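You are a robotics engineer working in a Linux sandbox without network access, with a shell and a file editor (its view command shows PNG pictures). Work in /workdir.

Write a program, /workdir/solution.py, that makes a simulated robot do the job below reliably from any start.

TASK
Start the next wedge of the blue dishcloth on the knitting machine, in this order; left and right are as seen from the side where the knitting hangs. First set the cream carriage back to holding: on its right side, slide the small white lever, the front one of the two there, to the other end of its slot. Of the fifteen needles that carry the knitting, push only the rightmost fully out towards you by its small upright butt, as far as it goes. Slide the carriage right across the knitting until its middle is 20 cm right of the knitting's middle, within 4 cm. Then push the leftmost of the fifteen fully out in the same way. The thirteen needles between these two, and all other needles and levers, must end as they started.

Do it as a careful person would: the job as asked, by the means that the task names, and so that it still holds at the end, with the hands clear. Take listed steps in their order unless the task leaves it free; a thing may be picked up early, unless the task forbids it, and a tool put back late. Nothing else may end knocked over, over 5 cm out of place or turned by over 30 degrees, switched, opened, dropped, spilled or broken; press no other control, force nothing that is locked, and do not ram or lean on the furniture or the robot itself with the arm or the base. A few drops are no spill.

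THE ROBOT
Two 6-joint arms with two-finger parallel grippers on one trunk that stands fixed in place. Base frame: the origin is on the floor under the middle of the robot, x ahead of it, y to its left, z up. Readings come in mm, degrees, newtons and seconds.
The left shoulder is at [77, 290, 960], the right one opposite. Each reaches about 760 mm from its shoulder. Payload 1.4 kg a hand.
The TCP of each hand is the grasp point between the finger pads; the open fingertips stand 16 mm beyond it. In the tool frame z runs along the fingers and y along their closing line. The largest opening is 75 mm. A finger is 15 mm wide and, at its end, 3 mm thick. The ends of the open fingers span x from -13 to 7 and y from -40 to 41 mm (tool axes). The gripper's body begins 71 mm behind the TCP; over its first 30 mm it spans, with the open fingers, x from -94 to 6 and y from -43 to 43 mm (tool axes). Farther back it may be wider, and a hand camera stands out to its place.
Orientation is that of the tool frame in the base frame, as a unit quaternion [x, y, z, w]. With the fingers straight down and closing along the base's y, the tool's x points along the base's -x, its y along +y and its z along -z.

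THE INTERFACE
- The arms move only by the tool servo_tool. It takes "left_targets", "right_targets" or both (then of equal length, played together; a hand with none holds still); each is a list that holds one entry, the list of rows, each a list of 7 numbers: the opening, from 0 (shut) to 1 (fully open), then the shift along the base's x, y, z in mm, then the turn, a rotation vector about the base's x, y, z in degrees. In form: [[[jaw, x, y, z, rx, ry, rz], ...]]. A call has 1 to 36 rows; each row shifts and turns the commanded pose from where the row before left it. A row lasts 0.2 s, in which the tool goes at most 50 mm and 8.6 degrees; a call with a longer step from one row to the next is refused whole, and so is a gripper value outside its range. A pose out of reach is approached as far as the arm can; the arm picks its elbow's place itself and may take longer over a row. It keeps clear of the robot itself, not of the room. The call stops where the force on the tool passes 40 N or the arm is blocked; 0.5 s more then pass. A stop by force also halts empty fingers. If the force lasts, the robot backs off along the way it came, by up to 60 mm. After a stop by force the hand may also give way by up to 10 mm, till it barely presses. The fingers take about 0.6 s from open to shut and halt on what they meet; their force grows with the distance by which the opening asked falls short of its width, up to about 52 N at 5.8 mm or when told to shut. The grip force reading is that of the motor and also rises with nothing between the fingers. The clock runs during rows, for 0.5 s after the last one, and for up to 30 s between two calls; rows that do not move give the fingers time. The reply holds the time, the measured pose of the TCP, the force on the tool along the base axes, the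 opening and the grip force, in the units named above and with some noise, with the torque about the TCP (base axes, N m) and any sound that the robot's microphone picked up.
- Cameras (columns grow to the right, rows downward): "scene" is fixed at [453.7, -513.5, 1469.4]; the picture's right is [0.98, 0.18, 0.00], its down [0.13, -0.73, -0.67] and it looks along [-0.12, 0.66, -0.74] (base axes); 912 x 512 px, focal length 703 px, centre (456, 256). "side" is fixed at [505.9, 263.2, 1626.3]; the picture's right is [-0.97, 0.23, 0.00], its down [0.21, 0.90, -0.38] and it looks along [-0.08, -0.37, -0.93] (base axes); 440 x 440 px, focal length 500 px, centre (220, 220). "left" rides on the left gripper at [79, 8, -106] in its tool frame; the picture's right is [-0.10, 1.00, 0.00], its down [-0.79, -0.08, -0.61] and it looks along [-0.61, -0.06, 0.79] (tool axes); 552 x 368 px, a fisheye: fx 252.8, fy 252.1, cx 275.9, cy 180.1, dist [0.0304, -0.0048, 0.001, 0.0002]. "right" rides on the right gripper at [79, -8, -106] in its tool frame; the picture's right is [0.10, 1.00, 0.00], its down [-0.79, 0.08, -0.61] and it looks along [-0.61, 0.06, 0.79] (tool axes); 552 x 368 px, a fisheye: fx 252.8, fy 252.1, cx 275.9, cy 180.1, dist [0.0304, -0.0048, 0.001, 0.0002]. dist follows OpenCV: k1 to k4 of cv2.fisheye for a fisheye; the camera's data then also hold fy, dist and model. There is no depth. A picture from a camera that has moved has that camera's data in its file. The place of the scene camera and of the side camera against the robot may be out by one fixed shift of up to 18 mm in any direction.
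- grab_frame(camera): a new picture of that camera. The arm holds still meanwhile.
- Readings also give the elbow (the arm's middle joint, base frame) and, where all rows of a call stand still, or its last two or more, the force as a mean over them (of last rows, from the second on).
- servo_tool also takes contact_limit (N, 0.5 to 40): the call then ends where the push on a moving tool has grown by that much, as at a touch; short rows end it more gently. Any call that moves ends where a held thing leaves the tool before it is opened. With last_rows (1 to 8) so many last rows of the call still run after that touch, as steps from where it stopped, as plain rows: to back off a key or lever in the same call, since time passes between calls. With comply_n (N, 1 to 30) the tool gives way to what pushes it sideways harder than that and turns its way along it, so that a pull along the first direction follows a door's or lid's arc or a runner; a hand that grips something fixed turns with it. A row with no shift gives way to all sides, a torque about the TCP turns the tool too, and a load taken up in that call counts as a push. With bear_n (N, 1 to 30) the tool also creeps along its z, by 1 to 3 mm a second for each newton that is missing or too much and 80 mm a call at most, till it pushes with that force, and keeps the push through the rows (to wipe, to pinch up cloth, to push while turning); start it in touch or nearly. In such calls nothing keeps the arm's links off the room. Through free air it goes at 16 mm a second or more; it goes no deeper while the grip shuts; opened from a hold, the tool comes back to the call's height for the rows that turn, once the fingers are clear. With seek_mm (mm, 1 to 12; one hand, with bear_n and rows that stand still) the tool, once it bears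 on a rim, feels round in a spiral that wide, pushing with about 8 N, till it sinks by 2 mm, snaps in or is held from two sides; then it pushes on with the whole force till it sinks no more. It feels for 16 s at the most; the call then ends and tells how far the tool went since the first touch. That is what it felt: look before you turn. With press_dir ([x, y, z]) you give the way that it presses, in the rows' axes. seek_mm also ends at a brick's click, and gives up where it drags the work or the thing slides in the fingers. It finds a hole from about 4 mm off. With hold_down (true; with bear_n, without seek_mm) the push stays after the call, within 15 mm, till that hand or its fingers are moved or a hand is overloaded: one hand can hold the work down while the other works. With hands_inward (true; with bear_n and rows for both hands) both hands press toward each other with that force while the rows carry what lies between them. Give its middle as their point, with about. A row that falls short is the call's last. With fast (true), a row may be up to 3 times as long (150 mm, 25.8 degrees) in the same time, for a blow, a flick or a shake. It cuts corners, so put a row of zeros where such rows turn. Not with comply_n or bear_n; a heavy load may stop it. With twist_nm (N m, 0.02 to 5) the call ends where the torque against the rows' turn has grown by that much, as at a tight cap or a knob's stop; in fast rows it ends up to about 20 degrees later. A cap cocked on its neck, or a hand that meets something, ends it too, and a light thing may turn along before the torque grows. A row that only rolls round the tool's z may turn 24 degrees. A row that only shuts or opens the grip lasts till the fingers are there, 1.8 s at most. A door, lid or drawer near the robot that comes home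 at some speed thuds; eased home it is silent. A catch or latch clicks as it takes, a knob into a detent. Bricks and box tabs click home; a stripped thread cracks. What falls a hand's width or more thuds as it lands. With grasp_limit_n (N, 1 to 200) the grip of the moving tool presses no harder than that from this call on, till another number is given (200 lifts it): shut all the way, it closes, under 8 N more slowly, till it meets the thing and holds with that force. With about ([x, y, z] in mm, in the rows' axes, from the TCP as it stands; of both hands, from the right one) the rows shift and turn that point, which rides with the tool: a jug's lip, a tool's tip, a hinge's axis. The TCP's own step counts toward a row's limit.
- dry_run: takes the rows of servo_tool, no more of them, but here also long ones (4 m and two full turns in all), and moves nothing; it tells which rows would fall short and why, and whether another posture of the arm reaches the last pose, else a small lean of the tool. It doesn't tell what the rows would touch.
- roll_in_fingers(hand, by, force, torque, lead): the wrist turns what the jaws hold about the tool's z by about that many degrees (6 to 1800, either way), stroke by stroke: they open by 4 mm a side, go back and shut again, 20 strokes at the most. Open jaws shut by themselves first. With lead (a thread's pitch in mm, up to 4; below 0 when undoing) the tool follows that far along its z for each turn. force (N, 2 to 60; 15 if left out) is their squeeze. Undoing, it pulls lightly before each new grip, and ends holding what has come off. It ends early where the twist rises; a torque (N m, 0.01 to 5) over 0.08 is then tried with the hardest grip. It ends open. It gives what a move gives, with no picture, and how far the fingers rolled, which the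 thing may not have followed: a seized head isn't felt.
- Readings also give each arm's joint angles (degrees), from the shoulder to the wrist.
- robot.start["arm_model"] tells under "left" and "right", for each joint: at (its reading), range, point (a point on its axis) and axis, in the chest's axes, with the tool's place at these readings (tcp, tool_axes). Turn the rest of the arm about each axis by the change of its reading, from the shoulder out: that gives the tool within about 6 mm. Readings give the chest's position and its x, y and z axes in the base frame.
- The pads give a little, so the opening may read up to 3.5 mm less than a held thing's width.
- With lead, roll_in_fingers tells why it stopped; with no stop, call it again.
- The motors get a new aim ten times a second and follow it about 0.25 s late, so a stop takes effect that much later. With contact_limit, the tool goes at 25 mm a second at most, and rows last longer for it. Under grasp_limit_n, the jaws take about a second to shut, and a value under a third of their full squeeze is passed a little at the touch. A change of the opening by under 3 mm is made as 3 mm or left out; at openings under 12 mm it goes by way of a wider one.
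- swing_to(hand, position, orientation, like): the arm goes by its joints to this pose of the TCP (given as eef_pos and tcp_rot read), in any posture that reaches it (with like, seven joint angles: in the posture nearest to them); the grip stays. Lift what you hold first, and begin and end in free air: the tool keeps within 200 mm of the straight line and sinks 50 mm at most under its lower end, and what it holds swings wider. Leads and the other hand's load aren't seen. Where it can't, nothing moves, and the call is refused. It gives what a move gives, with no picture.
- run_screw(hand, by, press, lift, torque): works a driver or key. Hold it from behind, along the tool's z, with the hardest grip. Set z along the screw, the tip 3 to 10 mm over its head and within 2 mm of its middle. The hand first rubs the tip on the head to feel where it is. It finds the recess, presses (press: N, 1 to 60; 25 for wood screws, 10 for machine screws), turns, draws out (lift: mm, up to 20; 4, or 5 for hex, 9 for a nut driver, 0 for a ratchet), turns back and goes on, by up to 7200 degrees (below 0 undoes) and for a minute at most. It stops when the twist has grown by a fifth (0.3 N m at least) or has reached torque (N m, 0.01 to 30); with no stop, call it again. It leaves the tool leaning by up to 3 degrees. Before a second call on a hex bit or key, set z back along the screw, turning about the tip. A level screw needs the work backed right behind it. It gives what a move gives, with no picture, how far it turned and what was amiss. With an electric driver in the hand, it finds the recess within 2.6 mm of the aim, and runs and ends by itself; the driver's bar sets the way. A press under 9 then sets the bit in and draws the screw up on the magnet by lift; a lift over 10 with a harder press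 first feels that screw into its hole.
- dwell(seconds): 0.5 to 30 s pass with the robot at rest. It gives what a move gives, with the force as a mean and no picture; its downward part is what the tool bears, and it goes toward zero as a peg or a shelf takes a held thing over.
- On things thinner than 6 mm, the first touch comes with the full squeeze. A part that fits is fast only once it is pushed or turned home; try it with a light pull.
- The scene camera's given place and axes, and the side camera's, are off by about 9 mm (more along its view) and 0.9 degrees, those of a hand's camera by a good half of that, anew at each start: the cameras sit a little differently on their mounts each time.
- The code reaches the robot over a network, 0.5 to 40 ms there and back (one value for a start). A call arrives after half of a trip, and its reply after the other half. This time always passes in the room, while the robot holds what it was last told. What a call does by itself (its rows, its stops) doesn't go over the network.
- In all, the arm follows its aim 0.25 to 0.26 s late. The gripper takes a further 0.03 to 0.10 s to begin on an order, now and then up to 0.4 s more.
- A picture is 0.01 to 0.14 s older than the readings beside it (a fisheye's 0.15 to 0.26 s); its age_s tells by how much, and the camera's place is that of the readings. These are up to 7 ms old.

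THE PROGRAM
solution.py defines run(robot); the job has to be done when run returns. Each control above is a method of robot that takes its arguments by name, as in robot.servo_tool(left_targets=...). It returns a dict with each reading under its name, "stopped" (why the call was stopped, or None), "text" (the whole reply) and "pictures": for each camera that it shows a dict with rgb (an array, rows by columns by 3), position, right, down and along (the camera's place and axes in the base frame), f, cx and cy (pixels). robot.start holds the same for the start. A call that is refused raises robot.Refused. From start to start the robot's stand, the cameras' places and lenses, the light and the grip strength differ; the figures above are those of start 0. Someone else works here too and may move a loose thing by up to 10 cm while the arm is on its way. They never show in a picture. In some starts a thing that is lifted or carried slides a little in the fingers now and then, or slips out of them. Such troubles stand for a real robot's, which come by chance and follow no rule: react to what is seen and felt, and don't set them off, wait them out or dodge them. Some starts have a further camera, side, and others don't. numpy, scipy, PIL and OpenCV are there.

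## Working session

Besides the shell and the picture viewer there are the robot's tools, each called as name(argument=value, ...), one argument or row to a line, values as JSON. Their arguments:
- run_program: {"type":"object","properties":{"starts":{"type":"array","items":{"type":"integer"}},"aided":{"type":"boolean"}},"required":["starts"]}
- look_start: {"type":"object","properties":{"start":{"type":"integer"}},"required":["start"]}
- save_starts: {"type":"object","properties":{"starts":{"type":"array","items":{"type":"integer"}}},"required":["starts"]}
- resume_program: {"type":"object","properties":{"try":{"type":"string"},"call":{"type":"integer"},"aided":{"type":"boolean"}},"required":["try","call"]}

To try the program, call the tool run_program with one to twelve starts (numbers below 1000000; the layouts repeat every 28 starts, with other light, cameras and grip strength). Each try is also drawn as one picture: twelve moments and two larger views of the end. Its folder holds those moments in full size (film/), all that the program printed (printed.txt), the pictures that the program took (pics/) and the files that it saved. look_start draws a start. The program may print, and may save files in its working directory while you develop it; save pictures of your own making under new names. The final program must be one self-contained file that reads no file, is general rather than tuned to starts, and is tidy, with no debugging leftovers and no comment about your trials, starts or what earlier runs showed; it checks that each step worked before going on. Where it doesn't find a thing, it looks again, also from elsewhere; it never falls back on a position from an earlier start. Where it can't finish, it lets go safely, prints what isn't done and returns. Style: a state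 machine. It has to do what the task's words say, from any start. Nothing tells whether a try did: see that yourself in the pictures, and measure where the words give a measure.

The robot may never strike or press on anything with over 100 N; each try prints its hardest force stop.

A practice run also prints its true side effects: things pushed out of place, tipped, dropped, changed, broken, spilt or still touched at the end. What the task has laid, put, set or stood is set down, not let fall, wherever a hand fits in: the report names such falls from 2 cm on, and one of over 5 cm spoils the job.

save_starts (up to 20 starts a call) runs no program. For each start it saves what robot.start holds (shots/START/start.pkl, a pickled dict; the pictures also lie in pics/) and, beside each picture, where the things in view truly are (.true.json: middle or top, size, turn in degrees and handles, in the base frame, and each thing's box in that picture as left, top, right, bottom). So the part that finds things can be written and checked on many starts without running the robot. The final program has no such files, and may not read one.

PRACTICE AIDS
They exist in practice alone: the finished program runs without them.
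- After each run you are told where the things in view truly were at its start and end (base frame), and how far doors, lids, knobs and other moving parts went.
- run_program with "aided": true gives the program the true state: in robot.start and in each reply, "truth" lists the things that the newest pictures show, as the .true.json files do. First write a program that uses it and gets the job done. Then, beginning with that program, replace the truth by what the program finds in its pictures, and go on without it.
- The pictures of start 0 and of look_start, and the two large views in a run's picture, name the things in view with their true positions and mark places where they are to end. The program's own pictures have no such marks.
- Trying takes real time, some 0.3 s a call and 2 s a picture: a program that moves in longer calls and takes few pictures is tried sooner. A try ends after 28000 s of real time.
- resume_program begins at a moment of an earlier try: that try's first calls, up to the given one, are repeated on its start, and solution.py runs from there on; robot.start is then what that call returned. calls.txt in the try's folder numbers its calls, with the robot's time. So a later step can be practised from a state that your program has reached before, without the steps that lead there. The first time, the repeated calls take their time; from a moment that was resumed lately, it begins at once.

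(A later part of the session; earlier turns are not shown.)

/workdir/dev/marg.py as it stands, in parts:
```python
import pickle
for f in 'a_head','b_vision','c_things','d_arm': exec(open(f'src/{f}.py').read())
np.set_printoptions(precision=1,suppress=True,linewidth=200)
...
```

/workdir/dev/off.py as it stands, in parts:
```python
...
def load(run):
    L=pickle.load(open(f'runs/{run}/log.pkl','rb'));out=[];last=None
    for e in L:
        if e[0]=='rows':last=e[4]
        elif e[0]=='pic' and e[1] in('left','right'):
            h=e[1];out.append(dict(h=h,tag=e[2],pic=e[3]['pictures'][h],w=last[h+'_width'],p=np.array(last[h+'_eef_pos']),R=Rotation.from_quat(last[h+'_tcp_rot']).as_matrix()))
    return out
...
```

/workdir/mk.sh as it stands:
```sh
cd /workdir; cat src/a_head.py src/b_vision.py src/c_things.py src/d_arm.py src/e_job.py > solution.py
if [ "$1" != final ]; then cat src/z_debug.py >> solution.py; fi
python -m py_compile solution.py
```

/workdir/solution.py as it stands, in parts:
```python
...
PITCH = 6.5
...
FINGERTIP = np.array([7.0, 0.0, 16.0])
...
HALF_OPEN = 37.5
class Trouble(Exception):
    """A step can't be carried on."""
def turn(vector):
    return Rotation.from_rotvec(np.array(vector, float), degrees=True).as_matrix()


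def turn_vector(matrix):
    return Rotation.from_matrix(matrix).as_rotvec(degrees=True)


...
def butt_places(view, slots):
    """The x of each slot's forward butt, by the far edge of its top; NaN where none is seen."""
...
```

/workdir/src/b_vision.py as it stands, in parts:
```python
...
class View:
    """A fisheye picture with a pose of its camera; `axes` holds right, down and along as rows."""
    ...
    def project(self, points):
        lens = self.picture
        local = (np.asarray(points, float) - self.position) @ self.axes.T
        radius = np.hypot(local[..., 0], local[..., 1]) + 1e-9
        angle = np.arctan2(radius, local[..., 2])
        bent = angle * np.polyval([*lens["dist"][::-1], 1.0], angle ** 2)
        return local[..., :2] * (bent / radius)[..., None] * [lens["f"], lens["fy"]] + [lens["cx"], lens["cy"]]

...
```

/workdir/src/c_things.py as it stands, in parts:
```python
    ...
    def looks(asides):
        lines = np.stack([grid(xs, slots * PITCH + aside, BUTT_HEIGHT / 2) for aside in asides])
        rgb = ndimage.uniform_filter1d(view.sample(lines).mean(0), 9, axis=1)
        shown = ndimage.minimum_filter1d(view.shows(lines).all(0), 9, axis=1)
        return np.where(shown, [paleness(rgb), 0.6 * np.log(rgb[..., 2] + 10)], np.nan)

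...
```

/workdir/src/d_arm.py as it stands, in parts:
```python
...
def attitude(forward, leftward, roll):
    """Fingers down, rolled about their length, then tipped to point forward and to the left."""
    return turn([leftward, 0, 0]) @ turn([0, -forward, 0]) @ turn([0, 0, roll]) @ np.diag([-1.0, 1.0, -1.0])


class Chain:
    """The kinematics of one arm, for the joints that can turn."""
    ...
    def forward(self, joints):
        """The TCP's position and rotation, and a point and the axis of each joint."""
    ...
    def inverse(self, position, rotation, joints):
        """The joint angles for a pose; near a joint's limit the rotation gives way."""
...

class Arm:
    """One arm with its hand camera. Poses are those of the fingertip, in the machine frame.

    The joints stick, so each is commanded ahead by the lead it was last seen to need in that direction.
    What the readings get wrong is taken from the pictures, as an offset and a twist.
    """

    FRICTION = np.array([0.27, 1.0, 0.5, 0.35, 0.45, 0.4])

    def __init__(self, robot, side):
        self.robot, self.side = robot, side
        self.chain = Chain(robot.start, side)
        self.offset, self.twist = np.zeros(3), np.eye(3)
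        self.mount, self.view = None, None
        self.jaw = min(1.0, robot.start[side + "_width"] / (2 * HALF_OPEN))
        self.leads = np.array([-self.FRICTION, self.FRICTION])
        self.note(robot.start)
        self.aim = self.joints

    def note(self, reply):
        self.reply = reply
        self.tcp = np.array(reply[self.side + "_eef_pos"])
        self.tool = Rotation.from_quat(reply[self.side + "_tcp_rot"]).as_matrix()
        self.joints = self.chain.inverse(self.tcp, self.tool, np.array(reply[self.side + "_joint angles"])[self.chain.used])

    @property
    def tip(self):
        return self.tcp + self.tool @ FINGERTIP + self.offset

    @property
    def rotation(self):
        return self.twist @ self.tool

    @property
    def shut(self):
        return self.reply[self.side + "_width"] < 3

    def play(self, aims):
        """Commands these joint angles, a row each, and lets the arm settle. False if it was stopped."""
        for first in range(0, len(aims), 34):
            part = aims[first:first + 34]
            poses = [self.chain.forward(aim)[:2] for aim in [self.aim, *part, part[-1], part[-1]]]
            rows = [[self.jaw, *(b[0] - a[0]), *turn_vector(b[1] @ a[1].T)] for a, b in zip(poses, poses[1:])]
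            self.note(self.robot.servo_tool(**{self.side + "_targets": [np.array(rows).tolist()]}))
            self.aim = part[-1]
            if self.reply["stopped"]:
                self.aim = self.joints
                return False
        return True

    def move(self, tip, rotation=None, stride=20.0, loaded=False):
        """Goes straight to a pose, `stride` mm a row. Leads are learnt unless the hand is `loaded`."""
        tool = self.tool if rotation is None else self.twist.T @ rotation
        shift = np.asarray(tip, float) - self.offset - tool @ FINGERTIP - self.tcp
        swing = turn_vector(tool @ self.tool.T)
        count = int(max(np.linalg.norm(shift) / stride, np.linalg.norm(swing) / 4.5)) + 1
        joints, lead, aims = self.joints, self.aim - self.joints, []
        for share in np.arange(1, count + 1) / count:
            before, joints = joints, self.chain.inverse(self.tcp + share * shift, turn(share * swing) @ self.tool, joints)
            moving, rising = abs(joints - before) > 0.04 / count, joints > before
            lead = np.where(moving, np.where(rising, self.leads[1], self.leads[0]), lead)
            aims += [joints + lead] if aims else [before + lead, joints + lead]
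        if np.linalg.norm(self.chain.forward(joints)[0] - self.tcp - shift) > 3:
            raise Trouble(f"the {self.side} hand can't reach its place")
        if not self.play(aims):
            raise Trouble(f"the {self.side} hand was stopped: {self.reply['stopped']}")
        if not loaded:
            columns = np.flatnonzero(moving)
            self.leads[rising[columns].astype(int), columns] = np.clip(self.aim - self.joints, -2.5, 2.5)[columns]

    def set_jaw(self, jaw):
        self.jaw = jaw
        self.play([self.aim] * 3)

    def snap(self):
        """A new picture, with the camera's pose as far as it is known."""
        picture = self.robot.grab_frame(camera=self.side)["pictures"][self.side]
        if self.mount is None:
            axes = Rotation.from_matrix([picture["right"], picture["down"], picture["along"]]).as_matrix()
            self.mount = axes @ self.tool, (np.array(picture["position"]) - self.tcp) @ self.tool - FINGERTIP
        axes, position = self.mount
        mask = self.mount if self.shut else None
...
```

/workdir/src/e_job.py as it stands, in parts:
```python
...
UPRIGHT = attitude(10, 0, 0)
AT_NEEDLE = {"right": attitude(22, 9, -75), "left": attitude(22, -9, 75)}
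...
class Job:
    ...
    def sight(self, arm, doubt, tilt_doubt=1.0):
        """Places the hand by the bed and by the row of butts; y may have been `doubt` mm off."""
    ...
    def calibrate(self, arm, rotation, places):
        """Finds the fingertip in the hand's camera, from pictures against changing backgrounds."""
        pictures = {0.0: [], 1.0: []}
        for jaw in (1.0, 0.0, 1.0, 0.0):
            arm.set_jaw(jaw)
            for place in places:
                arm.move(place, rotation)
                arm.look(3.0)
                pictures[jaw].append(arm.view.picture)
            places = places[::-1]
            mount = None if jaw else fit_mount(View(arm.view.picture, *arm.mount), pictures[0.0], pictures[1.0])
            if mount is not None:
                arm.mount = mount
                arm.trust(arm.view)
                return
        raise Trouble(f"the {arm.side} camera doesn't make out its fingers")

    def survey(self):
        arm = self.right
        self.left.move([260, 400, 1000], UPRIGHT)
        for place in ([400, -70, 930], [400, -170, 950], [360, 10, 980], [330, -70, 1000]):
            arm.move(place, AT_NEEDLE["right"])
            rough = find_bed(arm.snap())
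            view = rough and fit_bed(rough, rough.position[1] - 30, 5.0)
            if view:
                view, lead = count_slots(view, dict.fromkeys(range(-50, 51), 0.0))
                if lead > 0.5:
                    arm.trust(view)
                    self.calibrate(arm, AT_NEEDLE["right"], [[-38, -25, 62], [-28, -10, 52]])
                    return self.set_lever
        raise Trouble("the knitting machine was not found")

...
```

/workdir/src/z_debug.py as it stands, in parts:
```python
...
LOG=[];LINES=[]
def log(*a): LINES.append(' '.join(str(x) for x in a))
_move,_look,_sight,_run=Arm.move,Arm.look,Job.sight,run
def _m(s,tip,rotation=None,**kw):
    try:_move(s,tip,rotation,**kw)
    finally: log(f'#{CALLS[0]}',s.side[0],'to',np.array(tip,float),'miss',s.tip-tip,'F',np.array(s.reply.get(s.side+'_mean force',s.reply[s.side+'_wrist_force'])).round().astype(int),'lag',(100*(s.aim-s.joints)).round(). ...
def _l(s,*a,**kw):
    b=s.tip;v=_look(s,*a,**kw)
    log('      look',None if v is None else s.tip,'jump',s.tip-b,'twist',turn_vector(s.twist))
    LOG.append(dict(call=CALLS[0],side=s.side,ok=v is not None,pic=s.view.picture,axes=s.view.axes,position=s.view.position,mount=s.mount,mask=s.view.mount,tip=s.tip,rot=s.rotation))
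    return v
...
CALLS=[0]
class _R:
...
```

```bash
cd /workdir; python - <<'E'
import pickle
L=pickle.load(open('runs/005_start0/log.pkl','rb'))
r=[e for e in L if e[0]=='rows']
print(r[10][2]); print(r[10][4])
E
cat runs/008_start1/calls.txt | sed -n 18,24p
```

```text
[[0, np.float64(-0.40334154544450485), np.float64(0.9490738338900542), np.float64(0.0), np.float64(1.0275162890071312e-15), np.float64(-7.067302540916394e-15), np.float64(0.09999999999999783)]]
{'stopped': None, 'text': "time_s: 14.5\nleft_eef_pos: [304.9, 136.1, 972.7]\nleft_tcp_rot: [0.002, 1.0, 0.004, 0.001]\nleft_wrist_force: [-0.5, -0.1, 0.2]\nleft_wrist_torque: [0.01, -0.02, -0.01]\nleft_width: 75.0\nleft_grip_force: 0.2\nleft_joint angles: [29.8, 13.3, 0.0, 91.4, 75.5, 90.4, 29.6]\nleft_elbow: [130.1, 260.0, 1217.1]\nright_eef_pos: [605.0, -68.5, 852.6]\nright_tcp_rot: [0.604, 0.764, 0.197, 0.114]\nright_wrist_force: [1.4, -0.6, 0.5]\nright_wrist_torque: [-0.08, 0.03, 0.0]\nright_width: 0.0\nright_grip_force: 39.7\nright_joint angles: [18.4, 53.9, 0.0, 61.4, 38.4, 88.6, 95.4]\nright_elbow: [281.0, -226.0, 1114.9]\nright joints allow a turn about the tool's z of: [20.0, -70.0]\nchest position: [0.1, 0.0, 960.0]\nchest axes: [[1.0, 0.0, 0.0], [0.0, 1.0, 0.0], [0.0, 0.0, 1.0]]", 'time_s': 14.5, 'left_eef_pos': [304.9, 136.1, 972.7], 'left_tcp_rot': [0.002, 1.0, 0.004, 0.001], 'left_wrist_force': [-0.5, -0.1, 0.2], 'left_wrist_torque': [0.01, -0.02, -0.01], 'left_width': 75.0, 'left_grip_force': 0.2, 'left_joint angles': [29.8, 13.3, 0.0, 91.4, 75.5, 90.4, 29.6], 'left_elbow': [130.1, 260.0, 1217.1], 'right_eef_pos': [605.0, -68.5, 852.6], 'right_tcp_rot': [0.604, 0.764, 0.197, 0.114], 'right_wrist_force': [1.4, -0.6, 0.5], 'right_wrist_torque': [-0.08, 0.03, 0.0], 'right_width': 0.0, 'right_grip_force':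 39.7, 'right_joint angles': [18.4, 53.9, 0.0, 61.4, 38.4, 88.6, 95.4], 'right_elbow': [281.0, -226.0, 1114.9], "right joints allow a turn about the tool's z of": [20.0, -70.0], 'chest position': [0.1, 0.0, 960.0], 'chest axes': [[1.0, 0.0, 0.0], [0.0, 1.0, 0.0], [0.0, 0.0, 1.0]], 'truth': [{'name': 'right hold lever', 'centre': [574.0, 147.0, 805.0], 'handles': [[561.0, 121.0, 820.0]], 'moves': 'slides', 'axis': [-1.0, 0.0, 0.0], 'now': 13.0, 'shut_open': [0.0, 13.0]}, {'name': 'first left needle', 'centre': [583.0, -47.0, 795.0], 'handles': [[620.0, -47.0, 800.0]], 'moves': 'slides', 'axis': [-1.0, 0.0, 0.0], 'now': 22.2, 'shut_open': [0.0, 70.0]}, {'name': 'carriage', 'centre': [544.0, 226.0, 813.0], 'handles': [[448.0, 226.0, 817.0]], 'moves': 'slides', 'axis': [0.0, -1.0, 0.0], 'now': -276.0, 'shut_open': [-440.0, 440.0]}, {'name': 'fifteenth left needle', 'centre': [583.0, 44.0, 795.0], 'handles': [[620.0, 44.0, 800.0]], 'moves': 'slides', 'axis': [-1.0, 0.0, 0.0], 'now': 22.5, 'shut_open': [0.0, 70.0]}, {'name': 'fourth right needle', 'centre': [606.0, -73.0, 795.0], 'moves': 'slides', 'axis': [-1.0, 0.0, 0.0], 'now': 0.0, 'shut_open': [0.0, 70.0]}, {'name': 'third right needle', 'centre': [606.0, -66.0, 795.0], 'moves': 'slides', 'axis': [-1.0, 0.0, 0.0], 'now': 0.0, 'shut_open': [0.0, 70.0]}, {'name': 'fifth right needle', 'centre': [606.0, -79.0, 795.0], 'moves': 'slides', 'axis': [-1.0, 0.0, 0.0], 'now': 0.0, 'shut_open': [0.0, 70.0]}, {'name': 'second right needle', 'centre': [606.0, -60.0, 795.0], 'handles': [[642.0, -60.0, 800.0]], 'moves': 'slides', 'axis': [-1.0, 0.0, 0.0], 'now': 0.0, 'shut_open': [0.0, 70.0]}, {'name': 'sixth right needle', 'centre': [606.0, -86.0, 795.0], 'moves': 'slides', 'axis': [-1.0, 0.0, 0.0], 'now': 0.0, 'shut_open': [0.0, 70.0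]}, {'name': 'first right needle', 'centre': [606.0, -53.0, 795.0], 'handles': [[642.0, -53.0, 800.0]], 'moves': 'slides', 'axis': [-1.0, 0.0, 0.0], 'now': 0.0, 'shut_open': [0.0, 70.0]}, {'name': 'seventh right needle', 'centre': [606.0, -92.0, 795.0], 'moves': 'slides', 'axis': [-1.0, 0.0, 0.0], 'now': 0.0, 'shut_open': [0.0, 70.0]}, {'name': 'eighth right needle', 'centre': [606.0, -99.0, 795.0], 'moves': 'slides', 'axis': [-1.0, 0.0, 0.0], 'now': 0.0, 'shut_open': [0.0, 70.0]}, {'name': 'ninth right needle', 'centre': [606.0, -105.0, 795.0], 'moves': 'slides', 'axis': [-1.0, 0.0, 0.0], 'now': 0.0, 'shut_open': [0.0, 70.0]}, {'name': 'second left needle', 'centre': [583.0, -40.0, 795.0], 'handles': [[620.0, -40.0, 800.0]], 'moves': 'slides', 'axis': [-1.0, 0.0, 0.0], 'now': 22.2, 'shut_open': [0.0, 70.0]}, {'name': 'tenth right needle', 'centre': [606.0, -112.0, 795.0], 'moves': 'slides', 'axis': [-1.0, 0.0, 0.0], 'now': 0.0, 'shut_open': [0.0, 70.0]}, {'name': 'third left needle', 'centre': [583.0, -34.0, 795.0], 'handles': [[620.0, -34.0, 800.0]], 'moves': 'slides', 'axis': [-1.0, 0.0, 0.0], 'now': 22.2, 'shut_open': [0.0, 70.0]}]}
18 25.8 s servo_tool
19 27.7 s servo_tool
20 29.6 s servo_tool
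21 31.5 s servo_tool
22 33.4 s servo_tool
23 35.4 s servo_tool
24 37.3 s servo_tool
```

```bash
cd /workdir; cp -r src src_v1; python - <<'E'
s=open('src/d_arm.py').read()
a=s.index('class Arm:');b=s.index('    def set_jaw')
new='''class Arm:
    """One arm with its hand camera. Poses are those of the fingertip, in the machine frame.

    The joints stick, so each is commanded ahead by its friction, in the direction that it turns.
    What the readings get wrong is taken from the pictures, as an offset and a twist.
    """

    FRICTION = np.array([0.22, 0.8, 0.5, 0.3, 0.35, 0.3])

    def __init__(self, robot, side):
        self.robot, self.side = robot, side
        self.chain = Chain(robot.start, side)
        self.offset, self.twist, self.sag = np.zeros(3), np.eye(3), np.zeros(3)
        self.mount, self.view = None, None
        self.jaw = min(1.0, robot.start[side + "_width"] / (2 * HALF_OPEN))
        self.note(robot.start)
        self.goal = self.aim = self.joints

    def note(self, reply):
        self.reply = reply
        self.tcp = np.array(reply[self.side + "_eef_pos"])
        self.tool = Rotation.from_quat(reply[self.side + "_tcp_rot"]).as_matrix()
        self.joints = self.chain.inverse(self.tcp, self.tool, np.array(reply[self.side + "_joint angles"])[self.chain.used])

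    @property
    def tip(self):
        return self.tcp + self.tool @ FINGERTIP + self.offset

    @property
    def rotation(self):
        return self.twist @ self.tool

    @property
    def shut(self):
        return self.reply[self.side + "_width"] < 3

    def play(self, aims):
        """Commands these joint angles, a row each, and lets the arm come to rest."""
        poses = [self.chain.forward(aim)[:2] for aim in [self.aim, *aims, aims[-1], aims[-1]]]
        rows = [[self.jaw, *(b[0] - a[0]), *turn_vector(b[1] @ a[1].T)] for a, b in zip(poses, poses[1:])]
        for first in range(0, len(rows), 36):
            targets = {self.side + "_targets": [np.array(rows[first:first + 36]).tolist()]}
            self.note(self.robot.servo_tool(**targets))
            if self.reply["stopped"]:
                self.goal = self.aim = self.joints
                raise Trouble(f"the {self.side} hand was stopped: {self.reply['stopped']}")
        self.aim = aims[-1]

    def move(self, rotation, *tips, stride=20.0):
        """Commands straight lines through these places, `stride` mm a row."""
        tool = self.twist.T @ rotation
        joints, lead, aims = self.goal, self.aim - self.goal, []
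        for tip in tips:
            tcp_from, tool_from = self.chain.forward(joints)[:2]
            shift = np.asarray(tip, float) - self.offset - self.sag - tool @ FINGERTIP - tcp_from
            swing = turn_vector(tool @ tool_from.T)
            count = int(max(np.linalg.norm(shift) / stride, np.linalg.norm(swing) / 4.5)) + 1
            for share in np.arange(1, count + 1) / count:
                before = joints
                joints = self.chain.inverse(tcp_from + share * shift, turn(share * swing) @ tool_from, before)
                lead = np.clip(lead + 4 * (joints - before), -self.FRICTION, self.FRICTION)
                aims.append(joints + lead)
            if np.linalg.norm(self.chain.forward(joints)[0] - tcp_from - shift) > 3:
                raise Trouble(f"the {self.side} hand can't reach its place")
        self.goal = joints
        self.play(aims)

    def stroke(self, rotation, tip, run_up):
        """Comes slowly to a place along `run_up` and learns by how much the arm misses it that way."""
        self.move(rotation, np.subtract(tip, run_up), stride=8)
        self.move(rotation, tip, stride=3)
        self.sag = np.clip(self.sag + 0.8 * (self.tip - tip), -12, 12)

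'''
s=s[:a]+new+s[b:]
open('src/d_arm.py','w').write(s)
s=open('src/e_job.py').read()
import re
s=s.replace('arm.move(place, rotation)','arm.move(rotation, place)').replace('self.left.move([260, 400, 1000], UPRIGHT)','self.left.move(UPRIGHT, [260, 400, 1000])').replace('arm.move(place, AT_NEEDLE["right"])','arm.move(AT_NEEDLE["right"], place)')
open('src/e_job.py','w').write(s)
s=open('src/z_debug.py').read()
a=s.index('def _m(');b=s.index('def _l(')
s=s[:a]+'''def _m(s,rotation,*tips,**kw):
    try:_move(s,rotation,*tips,**kw)
    finally: log(f'#{CALLS[0]}',s.side[0],'to',np.array(tips[-1],float),'miss',s.tip-tips[-1],'sag',s.sag,'lag',(100*(s.aim-s.joints)).round().astype(int))
'''+s[b:]
open('src/z_debug.py','w').write(s)
E
cat > dev/x2.py <<'E'

def run(robot):
    robot=_R(robot)
    try:
        job=Job(robot);job.survey();arm=job.right;job.sight(arm,8.0)
        R=attitude(24,9,-75);row=np.arange(15);slot=0;RUN=np.array([-16,4,-16.])
        arm.move(R,[0,-12,45]);job.sight(arm,4.0)
        arm.stroke(R,[10,-8,22],RUN);job.sight(arm,2.5)
        arm.stroke(R,[10,-6,14],RUN);job.sight(arm,2.5)
        for y in (-1,-4,-3,-2,0,1,2,3):
            Y=slot*PITCH
            want=np.array([10,Y+y,7.])
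            for i in range(6):
                if i: arm.move(R,want+[2,-3,14],stride=6)
                arm.stroke(R,want,RUN);job.sight(arm,2.5)
                if (abs(arm.tip-want)<[2.5,.7,2]).all():break
            t0=arm.tip-[0,Y,0];log('SETTLED',i,t0)
            for p in ([4,Y+y,2],[-3,Y+y,-1],[-14,Y+y+1,-1],[-40,Y+y+2,-1],[-62,Y+y+2,-1]):
                arm.move(R,p,stride=3);job.sight(arm,2.5);log('   butts',butt_places(arm.view,row)[slot:slot+3])
            t=arm.tip
            arm.move(R,t+[2,0,0],t+[4,0,25],stride=8)
            arm.move(R,[-5,Y-12,32]);job.sight(arm,3.0)
            pl=butt_places(arm.view,row);log('RESULT',y,t0,'end',t-[0,Y,0],pl[slot:slot+4])
            while slot<14 and not pl[slot]>-2: slot+=1
            if slot>12:break
        arm.move(R,[-60,-10,80])
    except Exception: log(traceback.format_exc());print(traceback.format_exc())
    pickle.dump(LOG,open('looks.pkl','wb'));open('log.txt','w').write('\n'.join(LINES)+'\n')
E
sh mk.sh; cat dev/x2.py >> solution.py
```

```text
(no output)
```

run_program(
  starts=[0],
)

```text
start 0: the program ran to its end; ended at 304 s after 231 calls; force stops 0; side effects: needle L2 was changed; needle R2 was changed; picture: runs/009_start0/film.png
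truly, at the start (base frame, mm): right hold lever middle [574.0, 147.0, 805.0], slid to 13.0 (shut 0.0, open 13.0); first left needle middle [583.0, -47.0, 795.0], slid to 22.2 (shut 0.0, open 70.0); carriage middle [544.0, 226.0, 813.0], slid to -276.0 (shut -440.0, open 440.0); stitch dial middle [551.0, 226.0, 834.0], turned to 120.0 degrees (shut 0.0, open 240.0); knitting middle [507.0, -2.0, 756.0], its own corners [[499.0, 25.0, 718.0], [508.0, -53.0, 745.0], [508.0, -50.0, 781.0], [508.0, 46.0, 781.0]], 20% lying open; carriage handle middle [587.0, 226.0, 861.0], turned to 0.0 degrees (shut 0.0, open 80.0); cast-on comb middle [506.0, -30.0, 720.0], turned -90.0 degrees; fourth left needle middle [583.0, -27.0, 795.0], slid to 22.2 (shut 0.0, open 70.0); seventh left needle middle [583.0, -8.0, 795.0], slid to 22.2 (shut 0.0, open 70.0); ninth right needle middle [606.0, -105.0, 795.0], slid to 0.0 (shut 0.0, open 70.0); eighth right needle middle [606.0, -99.0, 795.0], slid to 0.0 (shut 0.0, open 70.0); tenth right needle middle [606.0, -112.0, 795.0], slid to 0.0 (shut 0.0, open 70.0); seventh right needle middle [606.0, -92.0, 795.0], slid to 0.0 (shut 0.0, open 70.0); eleventh right needle middle [606.0, -118.0, 795.0], slid to 0.0 (shut 0.0, open 70.0); sixth right needle middle [606.0, -86.0, 795.0], slid to 0.0 (shut 0.0, open 70.0); twelfth right needle middle [606.0, -125.0, 795.0], slid to 0.0 (shut 0.0, open 70.0)
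truly, at the end (base frame, mm): right hold lever middle [574.0, 147.0, 805.0], slid to 13.0 (shut 0.0, open 13.0); first left needle middle [536.0, -47.0, 795.0], slid to 69.5 (shut 0.0, open 70.0); carriage middle [544.0, 226.0, 813.0], slid to -276.0 (shut -440.0, open 440.0); fifteenth left needle middle [583.0, 44.0, 795.0], slid to 22.5 (shut 0.0, open 70.0); second right needle middle [536.0, -60.0, 795.0], slid to 69.5 (shut 0.0, open 70.0); second left needle middle [536.0, -40.0, 795.0], slid to 69.5 (shut 0.0, open 70.0); third left needle middle [582.0, -34.0, 795.0], slid to 23.3 (shut 0.0, open 70.0); third right needle middle [606.0, -66.0, 795.0], slid to 0.0 (shut 0.0, open 70.0); fourth right needle middle [606.0, -73.0, 795.0], slid to 0.0 (shut 0.0, open 70.0); fourth left needle middle [583.0, -27.0, 795.0], slid to 22.2 (shut 0.0, open 70.0); first right needle middle [605.0, -53.0, 795.0], slid to 0.5 (shut 0.0, open 70.0); fifth right needle middle [606.0, -79.0, 795.0], slid to 0.0 (shut 0.0, open 70.0); sixth right needle middle [606.0, -86.0, 795.0], slid to 0.0 (shut 0.0, open 70.0); seventh right needle middle [606.0, -92.0, 795.0], slid to 0.0 (shut 0.0, open 70.0); fifth left needle middle [583.0, -21.0, 795.0], slid to 22.2 (shut 0.0, open 70.0); eighth right needle middle [606.0, -99.0, 795.0], slid to 0.0 (shut 0.0, open 70.0)
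truly, parts that move: right hold lever slides from 0 (shut) to 13 (open) mm: 13 at the start, 13 to 13 on the way, 13 at the end; first left needle slides from 0 (shut) to 70 (open) mm: 22.2 at the start, 22.2 to 69.5 on the way, 69.5 at the end; carriage slides from -440 (shut) to 440 (open) mm: -276 at the start, -276 to -276 on the way, -276 at the end; stitch dial turns from 0 (shut) to 240 (open) degrees: 120 at the start, 120 to 120 on the way, 120 at the end; carriage handle turns from 0 (shut) to 80 (open) degrees: 0 at the start, 0 to 0 on the way, 0 at the end; fourth left needle slides from 0 (shut) to 70 (open) mm: 22.2 at the start, 22.2 to 22.2 on the way, 22.2 at the end; seventh left needle slides from 0 (shut) to 70 (open) mm: 22.2 at the start, 22.2 to 22.2 on the way, 22.2 at the end; ninth right needle slides from 0 (shut) to 70 (open) mm: 0 at the start, 0 to 0 on the way, 0 at the end
```

```bash
cd /workdir; grep -E 'RESULT|SETTLED' runs/009_start0/log.txt; sed -n 14,120p runs/009_start0/log.txt | cut -c1-150 | sed 's/twist.*//'
```

```text
SETTLED 5 [8.4 0.2 4.9]
RESULT -1 [8.4 0.2 4.9] end [-51.5  -0.1   5.4] [-2.9  0.4  0.4  0.4]
SETTLED 2 [ 9.3 -3.4  5.3]
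RESULT -4 [ 9.3 -3.4  5.3] end [-51.3  -8.9   4.9] [0.4 0.4 0.4 0.4]
SETTLED 3 [ 9.3 -2.9  5.1]
RESULT -3 [ 9.3 -2.9  5.1] end [-44.5  -0.8   8.3] [0.4 0.4 0.4 0.4]
SETTLED 2 [ 8.6 -1.6  5.7]
RESULT -2 [ 8.6 -1.6  5.7] end [-47.3  -1.6  10.4] [0.4 0.4 0.4 0.4]
SETTLED 1 [ 9.  -0.5  5. ]
RESULT 0 [ 9.  -0.5  5. ] end [-44.2   1.4   8.2] [0.4 0.1 0.4 0.4]
SETTLED 5 [8.3 0.4 6. ]
RESULT 1 [8.3 0.4 6. ] end [-45.    3.9   9.3] [0.4 0.4 0.4 0.6]
SETTLED 1 [12.2  2.3  8.8]
RESULT 2 [12.2  2.3  8.8] end [-44.7   1.3   9. ] [-47.4   0.4   0.4   0.4]
SETTLED 1 [8.9 2.3 5.9]
RESULT 3 [8.9 2.3 5.9] end [-45.9   5.1  10.2] [-0.9  0.4  0.4  0.4]
      look [ -0.1 -11.8  45.1] jump [-0.   0.3  0.5] 
#17 r to [ 26. -12.  38.] miss [ 0.7 -0.   1. ] sag [0. 0. 0.] lag [-19  88 -53  46 -32 -30]
#18 r to [10. -8. 22.] miss [-0.9 -0.8 -3.3] sag [0. 0. 0.] lag [  25 -115   64  -56   31   14]
      look [ 9.7 -5.9 17.8] jump [ 0.6  3.  -0.9] 
      sight True -6.5
#20 r to [ 26. -10.  30.] miss [ 0.3 -0.2  1.3] sag [-0.7 -0.6 -2.6] lag [-18  56 -18  -2 -42 -10]
#21 r to [10. -6. 14.] miss [-0.6 -0.9 -1.2] sag [-0.7 -0.6 -2.6] lag [  31 -130   94  -98   32   19]
      look [ 9.6 -6.7 12.6] jump [ 0.2  0.2 -0.2] 
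#23 r to [26. -5. 23.] miss [1.8 1.5 2.7] sag [-1.2 -1.3 -3.6] lag [-23  -2 100 -48 -38 -11]
#24 r to [10. -1.  7.] miss [0.3 1.9 0.7] sag [-1.2 -1.3 -3.6] lag [  13 -151  150 -118   31    7]
      look [10.3  0.9  7.9] jump [-0.  -0.   0.2] 
#26 r to [12. -4. 21.] miss [0.1 1.  2.6] sag [-0.9  0.2 -3. ] lag [-37 -86 -42  17 -41 -36]
#27 r to [26. -5. 23.] miss [1.2 1.5 5.6] sag [-0.9  0.2 -3. ] lag [-43  65  36 -30 -60 -54]
#28 r to [10. -1.  7.] miss [-1.1 -0.9 -0.8] sag [-0.9  0.2 -3. ] lag [ 22 -93  13 -34  35  29]
      look [ 8.9 -1.8  6.1] jump [ 0.   0.1 -0.1] 
#30 r to [12. -4. 21.] miss [2.4 0.6 5.3] sag [-1.9 -0.5 -3.6] lag [-21 -78  -6  -4   7 -38]
#31 r to [26. -5. 23.] miss [1.8 2.2 4.4] sag [-1.9 -0.5 -3.6] lag [-36  46  35 -16 -33 -20]
#32 r to [10. -1.  7.] miss [ 0.2 -1.5  0.5] sag [-1.9 -0.5 -3.6] lag [  38 -102   53  -74   44   50]
      look [10.2 -2.8  7.3] jump [ 0.1 -0.3 -0.2] 
#34 r to [12. -4. 21.] miss [4.  0.8 6.2] sag [-1.7 -1.8 -3.2] lag [  -8 -113   74  -40  -19   -6]
#35 r to [26. -5. 23.] miss [3.2 4.2 3.7] sag [-1.7 -1.8 -3.2] lag [-45 -16 144 -48 -56 -48]
#36 r to [10. -1.  7.] miss [4.6 1.1 4.5] sag [-1.7 -1.8 -3.2] lag [  32 -146  208 -111   18   27]
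      look [14.6 -0.1 11.8] jump [-0.1 -0.2  0.3] 
#38 r to [12. -4. 21.] miss [-3.5 -1.1 -6.9] sag [ 2.  -0.9  0.4] lag [ -17 -158  101  -33  -51  -21]
#39 r to [26. -5. 23.] miss [-1.1  1.2 -0.5] sag [ 2.  -0.9  0.4] lag [-19   9  90 -46 -21 -14]
#40 r to [10. -1.  7.] miss [-1.   0.1 -1.7] sag [ 2.  -0.9  0.4] lag [  35 -152  174 -112   47   40]
      look [ 9.1 -0.8  5. ] jump [ 0.   0.1 -0.3] 
#42 r to [12. -4. 21.] miss [-0.7  0.6  0.9] sag [ 1.2 -0.8 -0.9] lag [ -22 -139   82  -77  -47  -36]
#43 r to [26. -5. 23.] miss [-0.6  2.9  1.7] sag [ 1.2 -0.8 -0.9] lag [-47  77 -35  49 -67 -38]
#44 r to [10. -1.  7.] miss [-1.5  1.1 -2.3] sag [ 1.2 -0.8 -0.9] lag [  13 -168  179 -130   17   17]
      look [8.4 0.2 4.9] jump [-0.1  0.   0.2] 
SETTLED 5 [8.4 0.2 4.9]
#46 r to [ 4. -1.  2.] miss [2.5 0.6 2.9] sag [ 0.   0.1 -2.8] lag [  18 -139  162  -63   16   27]
      look [ 6.6 -0.3  4.9] jump [ 0.1  0.  -0. ] 
   butts [nan 0.4 0.4]
#48 r to [-3. -1. -1.] miss [6.5 0.2 6.1] sag [ 0.   0.1 -2.8] lag [  32 -139  201  -33    9    4]
      look [ 3.8 -0.9  4.9] jump [ 0.3 -0.1 -0.2] 
   butts [nan 0.4 0.4]
#50 r to [-14.   0.  -1.] miss [ 7.1 -2.2  5.5] sag [ 0.   0.1 -2.8] lag [  37 -109  135   12  -52    3]
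      look [-6.7 -2.4  4.8] jump [ 0.1 -0.2  0.3] 
   butts [-2.9  0.4  0.4]
#52 r to [-40.   1.  -1.] miss [ 8.4 -2.   5.8] sag [ 0.   0.1 -2.8] lag [  51 -136  194  -27  -24   29]
      look [-31.8  -1.    4.7] jump [-0.2  0.  -0.1] 
   butts [-2.6  0.6  0.4]
#54 r to [-62.   1.  -1.] miss [10.  -0.6  6.2] sag [ 0.   0.1 -2.8] lag [  27 -110  117   94  -79  -53]
      look [-51.5  -0.1   5.4] jump [ 0.5 -0.4  0.2] 
   butts [-2.4  0.6  0.6]
#56 r to [-47.5  -0.1  30.4] miss [ 0.5 -0.5  2.5] sag [ 0.   0.1 -2.8] lag [ -15 -101  -11    2  -35    4]
#57 r to [ -5. -12.  32.] miss [-1.3 -0.4  1.6] sag [ 0.   0.1 -2.8] lag [-30  84 -65  12 -60 -30]
      look [ -7.8 -14.9  34.4] jump [-1.5 -2.4  0.7] 
      sight False 6.5
RESULT -1 [8.4 0.2 4.9] end [-51.5  -0.1   5.4] [-2.9  0.4  0.4  0.4]
#59 r to [26.  -1.5 23. ] miss [1.8 1.1 3.7] sag [ 0.   0.1 -2.8] lag [-24 -25 173 -70 -25  -4]
#60 r to [10.   2.5  7. ] miss [ 1.  -1.1  3. ] sag [ 0.   0.1 -2.8] lag [ 35 -87  66 -30  38  40]
      look [11.8  4.5  9.3] jump [ 0.8  3.1 -0.7] 
      sight False -6.5
#62 r to [12.  -0.5 21. ] miss [0.4 0.5 2.2] sag [ 0.8 -0.8 -0.4] lag [ 19 -91  15  -7   3  20]
#63 r to [26.  -1.5 23. ] miss [0.2 3.3 2.5] sag [ 0.8 -0.8 -0.4] lag [-43  58  25  11 -46 -48]
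#64 r to [10.   2.5  7. ] miss [ 0.2  0.6 -1.8] sag [ 0.8 -0.8 -0.4] lag [  26 -188  235 -158   31    8]
      look [10.2  3.4  4.9] jump [-0.   0.3 -0.2] 
#66 r to [12.  -0.5 21. ] miss [-0.2  2.   0. ] sag [ 1.  -0.3 -1.8] lag [ -28 -168   83  -27  -15  -14]
#67 r to [26.  -1.5 23. ] miss [0.4 1.1 2.5] sag [ 1.  -0.3 -1.8] lag [-26  -9 142 -70 -38 -30]
#68 r to [10.   2.5  7. ] miss [-0.8  0.7 -1.5] sag [ 1.  -0.3 -1.8] lag [  11 -201  248 -178    9   18]
      look [9.3 3.1 5.3] jump [ 0.1 -0.1 -0.2] 
SETTLED 2 [ 9.3 -3.4  5.3]
#70 r to [4.  2.5 2. ] miss [ 2.  -0.6  2.8] sag [ 0.3  0.3 -3. ] lag [  27 -121  118  -39   17   20]
      look [5.7 2.  5. ] jump [-0.3  0.1  0.2] 
   butts [0.4 0.4 0.6]
#72 r to [-3.   2.5 -1. ] miss [ 5.2 -0.5  6. ] sag [ 0.3  0.3 -3. ] lag [  33 -127  180  -42    9    7]
      look [2.6 1.7 5. ] jump [ 0.4 -0.4 -0. ] 
   butts [0.6 0.4 0.4]
#74 r to [-14.    3.5  -1. ] miss [ 5.3 -2.1  6. ] sag [ 0.3  0.3 -3. ] lag [ 40 -96 121 -11 -21   8]
      look [-8.6  1.4  4.9] jump [ 0.1  0.  -0.1] 
   butts [0.4 0.6 0.4]
#76 r to [-40.    4.5  -1. ] miss [ 4.5 -3.   5.6] sag [ 0.3  0.3 -3. ] lag [ 40 -91 128 -63 -42   3]
      look [-35.5   1.4   4.8] jump [-0.1 -0.1  0.2] 
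   butts [0.4 0.4 0.4]
#78 r to [-62.    4.5  -1. ] miss [10.4 -6.1  5.6] sag [ 0.3  0.3 -3. ] lag [  64 -119  160  -10 -129  -37]
      look [-51.3  -2.4   4.9] jump [ 0.3 -0.8  0.3] 
   butts [0.6 0.6 0.6]
#80 r to [-47.3  -2.4  29.9] miss [ 1.9 -0.3  1.4] sag [ 0.3  0.3 -3. ] lag [ -26 -155   67  -32  -74   -2]
#81 r to [-5.  -5.5 32. ] miss [-1.5 -0.6  0.9] sag [ 0.3  0.3 -3. ] lag [ -28   98 -128   79  -51  -42]
      look [-7.8 -8.4 33.5] jump [-1.3 -2.3  0.6] 
      sight False 6.5
RESULT -4 [ 9.3 -3.4  5.3] end [-51.3  -8.9   4.9] [0.4 0.4 0.4 0.4]
#83 r to [26.  -0.5 23. ] miss [1.8 1.1 4.5] sag [ 0.3  0.3 -3. ] lag [ -30  -64  270 -136  -45   10]
#84 r to [10.   3.5  7. ] miss [ 2.4 -0.7  6.6] sag [ 0.3  0.3 -3. ] lag [ 31 -98 153 -81  26  44]
      look [13.2 -0.3 12.5] jump [ 0.9 -3.1 -1.1] 
#86 r to [12.   0.5 21. ] miss [0.5 0.9 1.9] sag [ 2.2 -0.3  2.2] lag [  21 -127  128  -74   20  -24]
#87 r to [26.  -0.5 23. ] miss [-1.7  2.3 -0.9] sag [ 2.2 -0.3  2.2] lag [-41  28  82 -40 -47  -9]
#88 r to [10.   3.5  7. ] miss [-0.7  0.6 -2.2] sag [ 2.2 -0.3  2.2] lag [  13 -133  162  -93   -4   25]
      look [9.  4.2 5. ] jump [-0.3  0.1  0.2] 
#90 r to [12.   0.5 21. ] miss [-0.   1.1  0.6] sag [1.6 0.2 0.4] lag [ -35 -126   60  -20  -55  -43]
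#91 r to [26.  -0.5 23. ] miss [0.9 0.9 1.5] sag [1.6 0.2 0.4] lag [ -29  -53  257 -130  -55  -22]
#92 r to [10.   3.5  7. ] miss [ 3.1 -0.4  3. ] sag [1.6 0.2 0.4] lag [  34 -122  181  -53   19   15]
      look [13.2  2.9  9.9] jump [ 0.  -0.2 -0.1] 
#94 r to [12.   0.5 21. ] miss [-2.7 -0.9 -4. ] sag [ 4.1 -0.2  2.8] lag [  -6 -153   76  -42  -25   -7]
#95 r to [26.  -0.5 23. ] miss [-2.   0.9 -1.8] sag [ 4.1 -0.2  2.8] lag [-28  45  27  26 -56 -28]
#96 r to [10.   3.5  7. ] miss [-1.  -0.1 -2. ] sag [ 4.1 -0.2  2.8] lag [  26 -151  206 -104    8    9]
      look [9.3 3.6 5.1] jump [0.3 0.2 0.1] 
SETTLED 3 [ 9.3 -2.9  5.1]
#98 r to [4.  3.5 2. ] miss [3.7 0.6 2.9] sag [ 3.4 -0.3  1.2] lag [  35 -137  210  -29   13   -1]
      look [7.7 3.7 5. ] jump [-0.  -0.4  0.1] 
   butts [nan 0.4 0.6]
#100 r to [-3.   3.5 -1. ] miss [7.  0.2 6.1] sag [ 3.4 -0.3  1.2] lag [  42 -127  237   -6  -10    0]
      look [4.3 3.7 5. ] jump [ 0.2 -0.1 -0.1] 
   butts [nan 0.4 0.4]
```

```bash
cd /workdir; grep -n -A22 'SETTLED 1 \[12' runs/009_start0/log.txt | cut -c1-150 | sed 's/twist.*//'; grep -n -A22 'SETTLED 1 \[8.9' runs/009_start0/log.txt | cut -c1-150 | sed 's/twist.*//'
cat > dev/lk.py <<'E'
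import sys,pickle
for f in 'a_head','b_vision','c_things': exec(open(f'src/{f}.py').read())
import glob
run=glob.glob(f'runs/{sys.argv[1]}*')[0];L=pickle.load(open(run+'/looks.pkl','rb'))
half=int(sys.argv[2]);cols=int(sys.argv[3]);ims=[]
for c in map(int,sys.argv[4:]):
    e=[e for e in L if e['call']>=c][0]
    v=View(e['pic'],e['axes'],e['position']);u=v.project(e['tip']).round().astype(int)
    S=max(1,200//half)
    im=np.pad(e['pic']['rgb'],((300,300),(300,300),(0,0)))[300+u[1]-half:300+u[1]+half,300+u[0]-half:300+u[0]+half]
    im=cv2.resize(im,None,fx=S,fy=S,interpolation=cv2.INTER_CUBIC)[...,::-1].copy()
    def mark(p,col):
        q=((v.project(p)-u+half+.5)*S-.5).round().astype(int);cv2.circle(im,tuple(int(a) for a in q),2,col,-1)
    mark(e['tip'],(0,0,255))
    for k in(0,14): mark([0,k*6.5,7.4],(0,255,0))
    cv2.putText(im,f"{e['call']} {e['tip'].round(1)}",(5,16),0,.5,(0,255,255),1);ims.append(im)
while len(ims)%cols: ims.append(np.zeros_like(ims[0]))
cv2.imwrite('view/lk.png',np.vstack([np.hstack(ims[i:i+cols]) for i in range(0,len(ims),cols)]))
E
python dev/lk.py 009_start0 50 3 45 47 49 51 53 58
```

```text
247:SETTLED 1 [12.2  2.3  8.8]
248-#198 r to [4.  8.5 2. ] miss [3.1 0.9 3. ] sag [ 3.  -0.2 -0.4] lag [  18 -224  389 -198  -24   32]
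249-      look [7.2 9.4 4.9] jump [ 0.1 -0.  -0.1] 
250-   butts [nan nan 0.4]
251-#200 r to [-3.   8.5 -1. ] miss [4.6 0.7 6. ] sag [ 3.  -0.2 -0.4] lag [  28 -172  331 -149  -11    6]
252-      look [1.9 9.1 4.8] jump [ 0.2 -0.2 -0.2] 
253-   butts [nan 0.4 0.4]
254-#202 r to [-14.    9.5  -1. ] miss [ 5.9 -0.5  5.2] sag [ 3.  -0.2 -0.4] lag [  37 -181  337 -147  -33   18]
255-      look [-7.9  8.9  4.7] jump [ 0.2 -0.1  0.5] 
256-   butts [nan 0.1 0.4]
257-#204 r to [-40.   10.5  -1. ] miss [ 6.2 -1.4  5.6] sag [ 3.  -0.2 -0.4] lag [  41 -142  274 -123  -60   14]
258-      look [-34.    8.6   4.7] jump [-0.2 -0.5  0.1] 
259-   butts [nan 0.6 0.6]
260-#206 r to [-62.   10.5  -1. ] miss [16.6 -2.8 10.2] sag [ 3.  -0.2 -0.4] lag [  75 -137  279   62 -124  -17]
261-      look [-44.7   7.8   9. ] jump [ 0.7  0.1 -0.2] 
262-   butts [nan 0.6 0.6]
263-#208 r to [-40.7   7.8  34. ] miss [1.9 1.8 3.4] sag [ 3.  -0.2 -0.4] lag [ -32 -201  264 -188  -79  -24]
264-#209 r to [-5.  -5.5 32. ] miss [1.  2.5 3.6] sag [ 3.  -0.2 -0.4] lag [ -51  -31  245 -153 -106  -60]
265-      look [-5.8 -5.7 36.9] jump [-1.8 -2.7  1.2] 
266-      sight True 6.5
267-RESULT 2 [12.2  2.3  8.8] end [-44.7   1.3   9. ] [-47.4   0.4   0.4   0.4]
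268-#211 r to [26. 12. 23.] miss [1.1 1.9 3.4] sag [ 3.  -0.2 -0.4] lag [  -1 -280  753 -414  -41   34]
269-#212 r to [10. 16.  7.] miss [ 0.9  0.2 -0.6] sag [ 3.  -0.2 -0.4] lag [  25 -325  548 -346    3   58]
275:SETTLED 1 [8.9 2.3 5.9]
276-#218 r to [ 4. 16.  2.] miss [2.9 0.8 2.8] sag [ 2.9 -0.8 -1.7] lag [  30 -273  468 -275    1   24]
277-      look [ 7.1 16.6  4.9] jump [ 0.2 -0.2  0.2] 
278-   butts [-47.4   nan   0.4]
279-#220 r to [-3. 16. -1.] miss [6.5 0.4 5.7] sag [ 2.9 -0.8 -1.7] lag [  39 -228  410 -176  -22   17]
280-      look [ 3.5 16.3  4.9] jump [ 0.  -0.1  0.2] 
281-   butts [-47.4   nan   0.4]
282-#222 r to [-14.  17.  -1.] miss [7.2 0.2 5.8] sag [ 2.9 -0.8 -1.7] lag [  32 -203  360 -138  -62   -4]
283-      look [-6.6 17.1  4.8] jump [ 0.2 -0.1 -0.1] 
284-   butts [-47.4  -0.9   0.1]
285-#224 r to [-40.  18.  -1.] miss [7.7 0.3 5.7] sag [ 2.9 -0.8 -1.7] lag [  36 -193  340 -134  -57   16]
286-      look [-32.4  18.2   4.7] jump [-0.  -0.2 -0. ] 
287-   butts [-47.4  -0.9   0.4]
288-#226 r to [-62.  18.  -1.] miss [15.5 -0.1 10.9] sag [ 2.9 -0.8 -1.7] lag [  75 -161  307   41  -52    2]
289-      look [-45.9  18.1  10.2] jump [0.5 0.2 0.3] 
290-   butts [ nan -0.4  0.6]
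291-#228 r to [-41.9  18.1  35.2] miss [1.  1.3 3.2] sag [ 2.9 -0.8 -1.7] lag [ -25 -191  216 -161  -76   -6]
292-#229 r to [-5.  1. 32.] miss [ 2.5 -0.7  3.1] sag [ 2.9 -0.8 -1.7] lag [ -12  -76  308 -200 -102  -11]
293-      look [-4.3 -2.6 35.7] jump [-1.8 -2.9  0.6] 
294-RESULT 3 [8.9 2.3 5.9] end [-45.9   5.1  10.2] [-0.9  0.4  0.4  0.4]
295-#231 r to [-60. -10.  80.] miss [2.6 1.8 4.6] sag [ 2.9 -0.8 -1.7] lag [  14 -208  356 -227  -20   54]
```

View /workdir/view/lk.png

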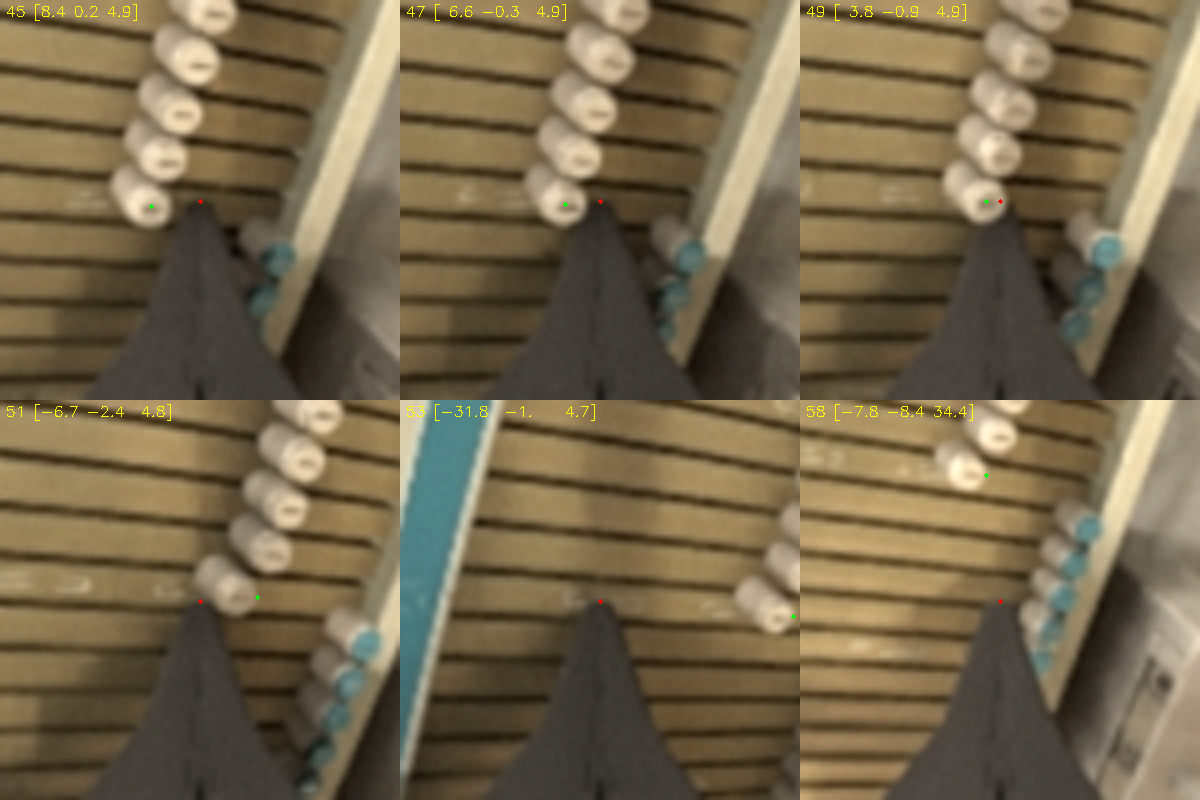

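```bash
cd /workdir; python dev/lk.py 009_start0 100 4 58 82 110 130 150 190 210 230; cp view/lk.png view/a.png; python dev/lk.py 009_start0 50 4 37 61 85 93 197 199 207 227
```

```text
(no output)
```

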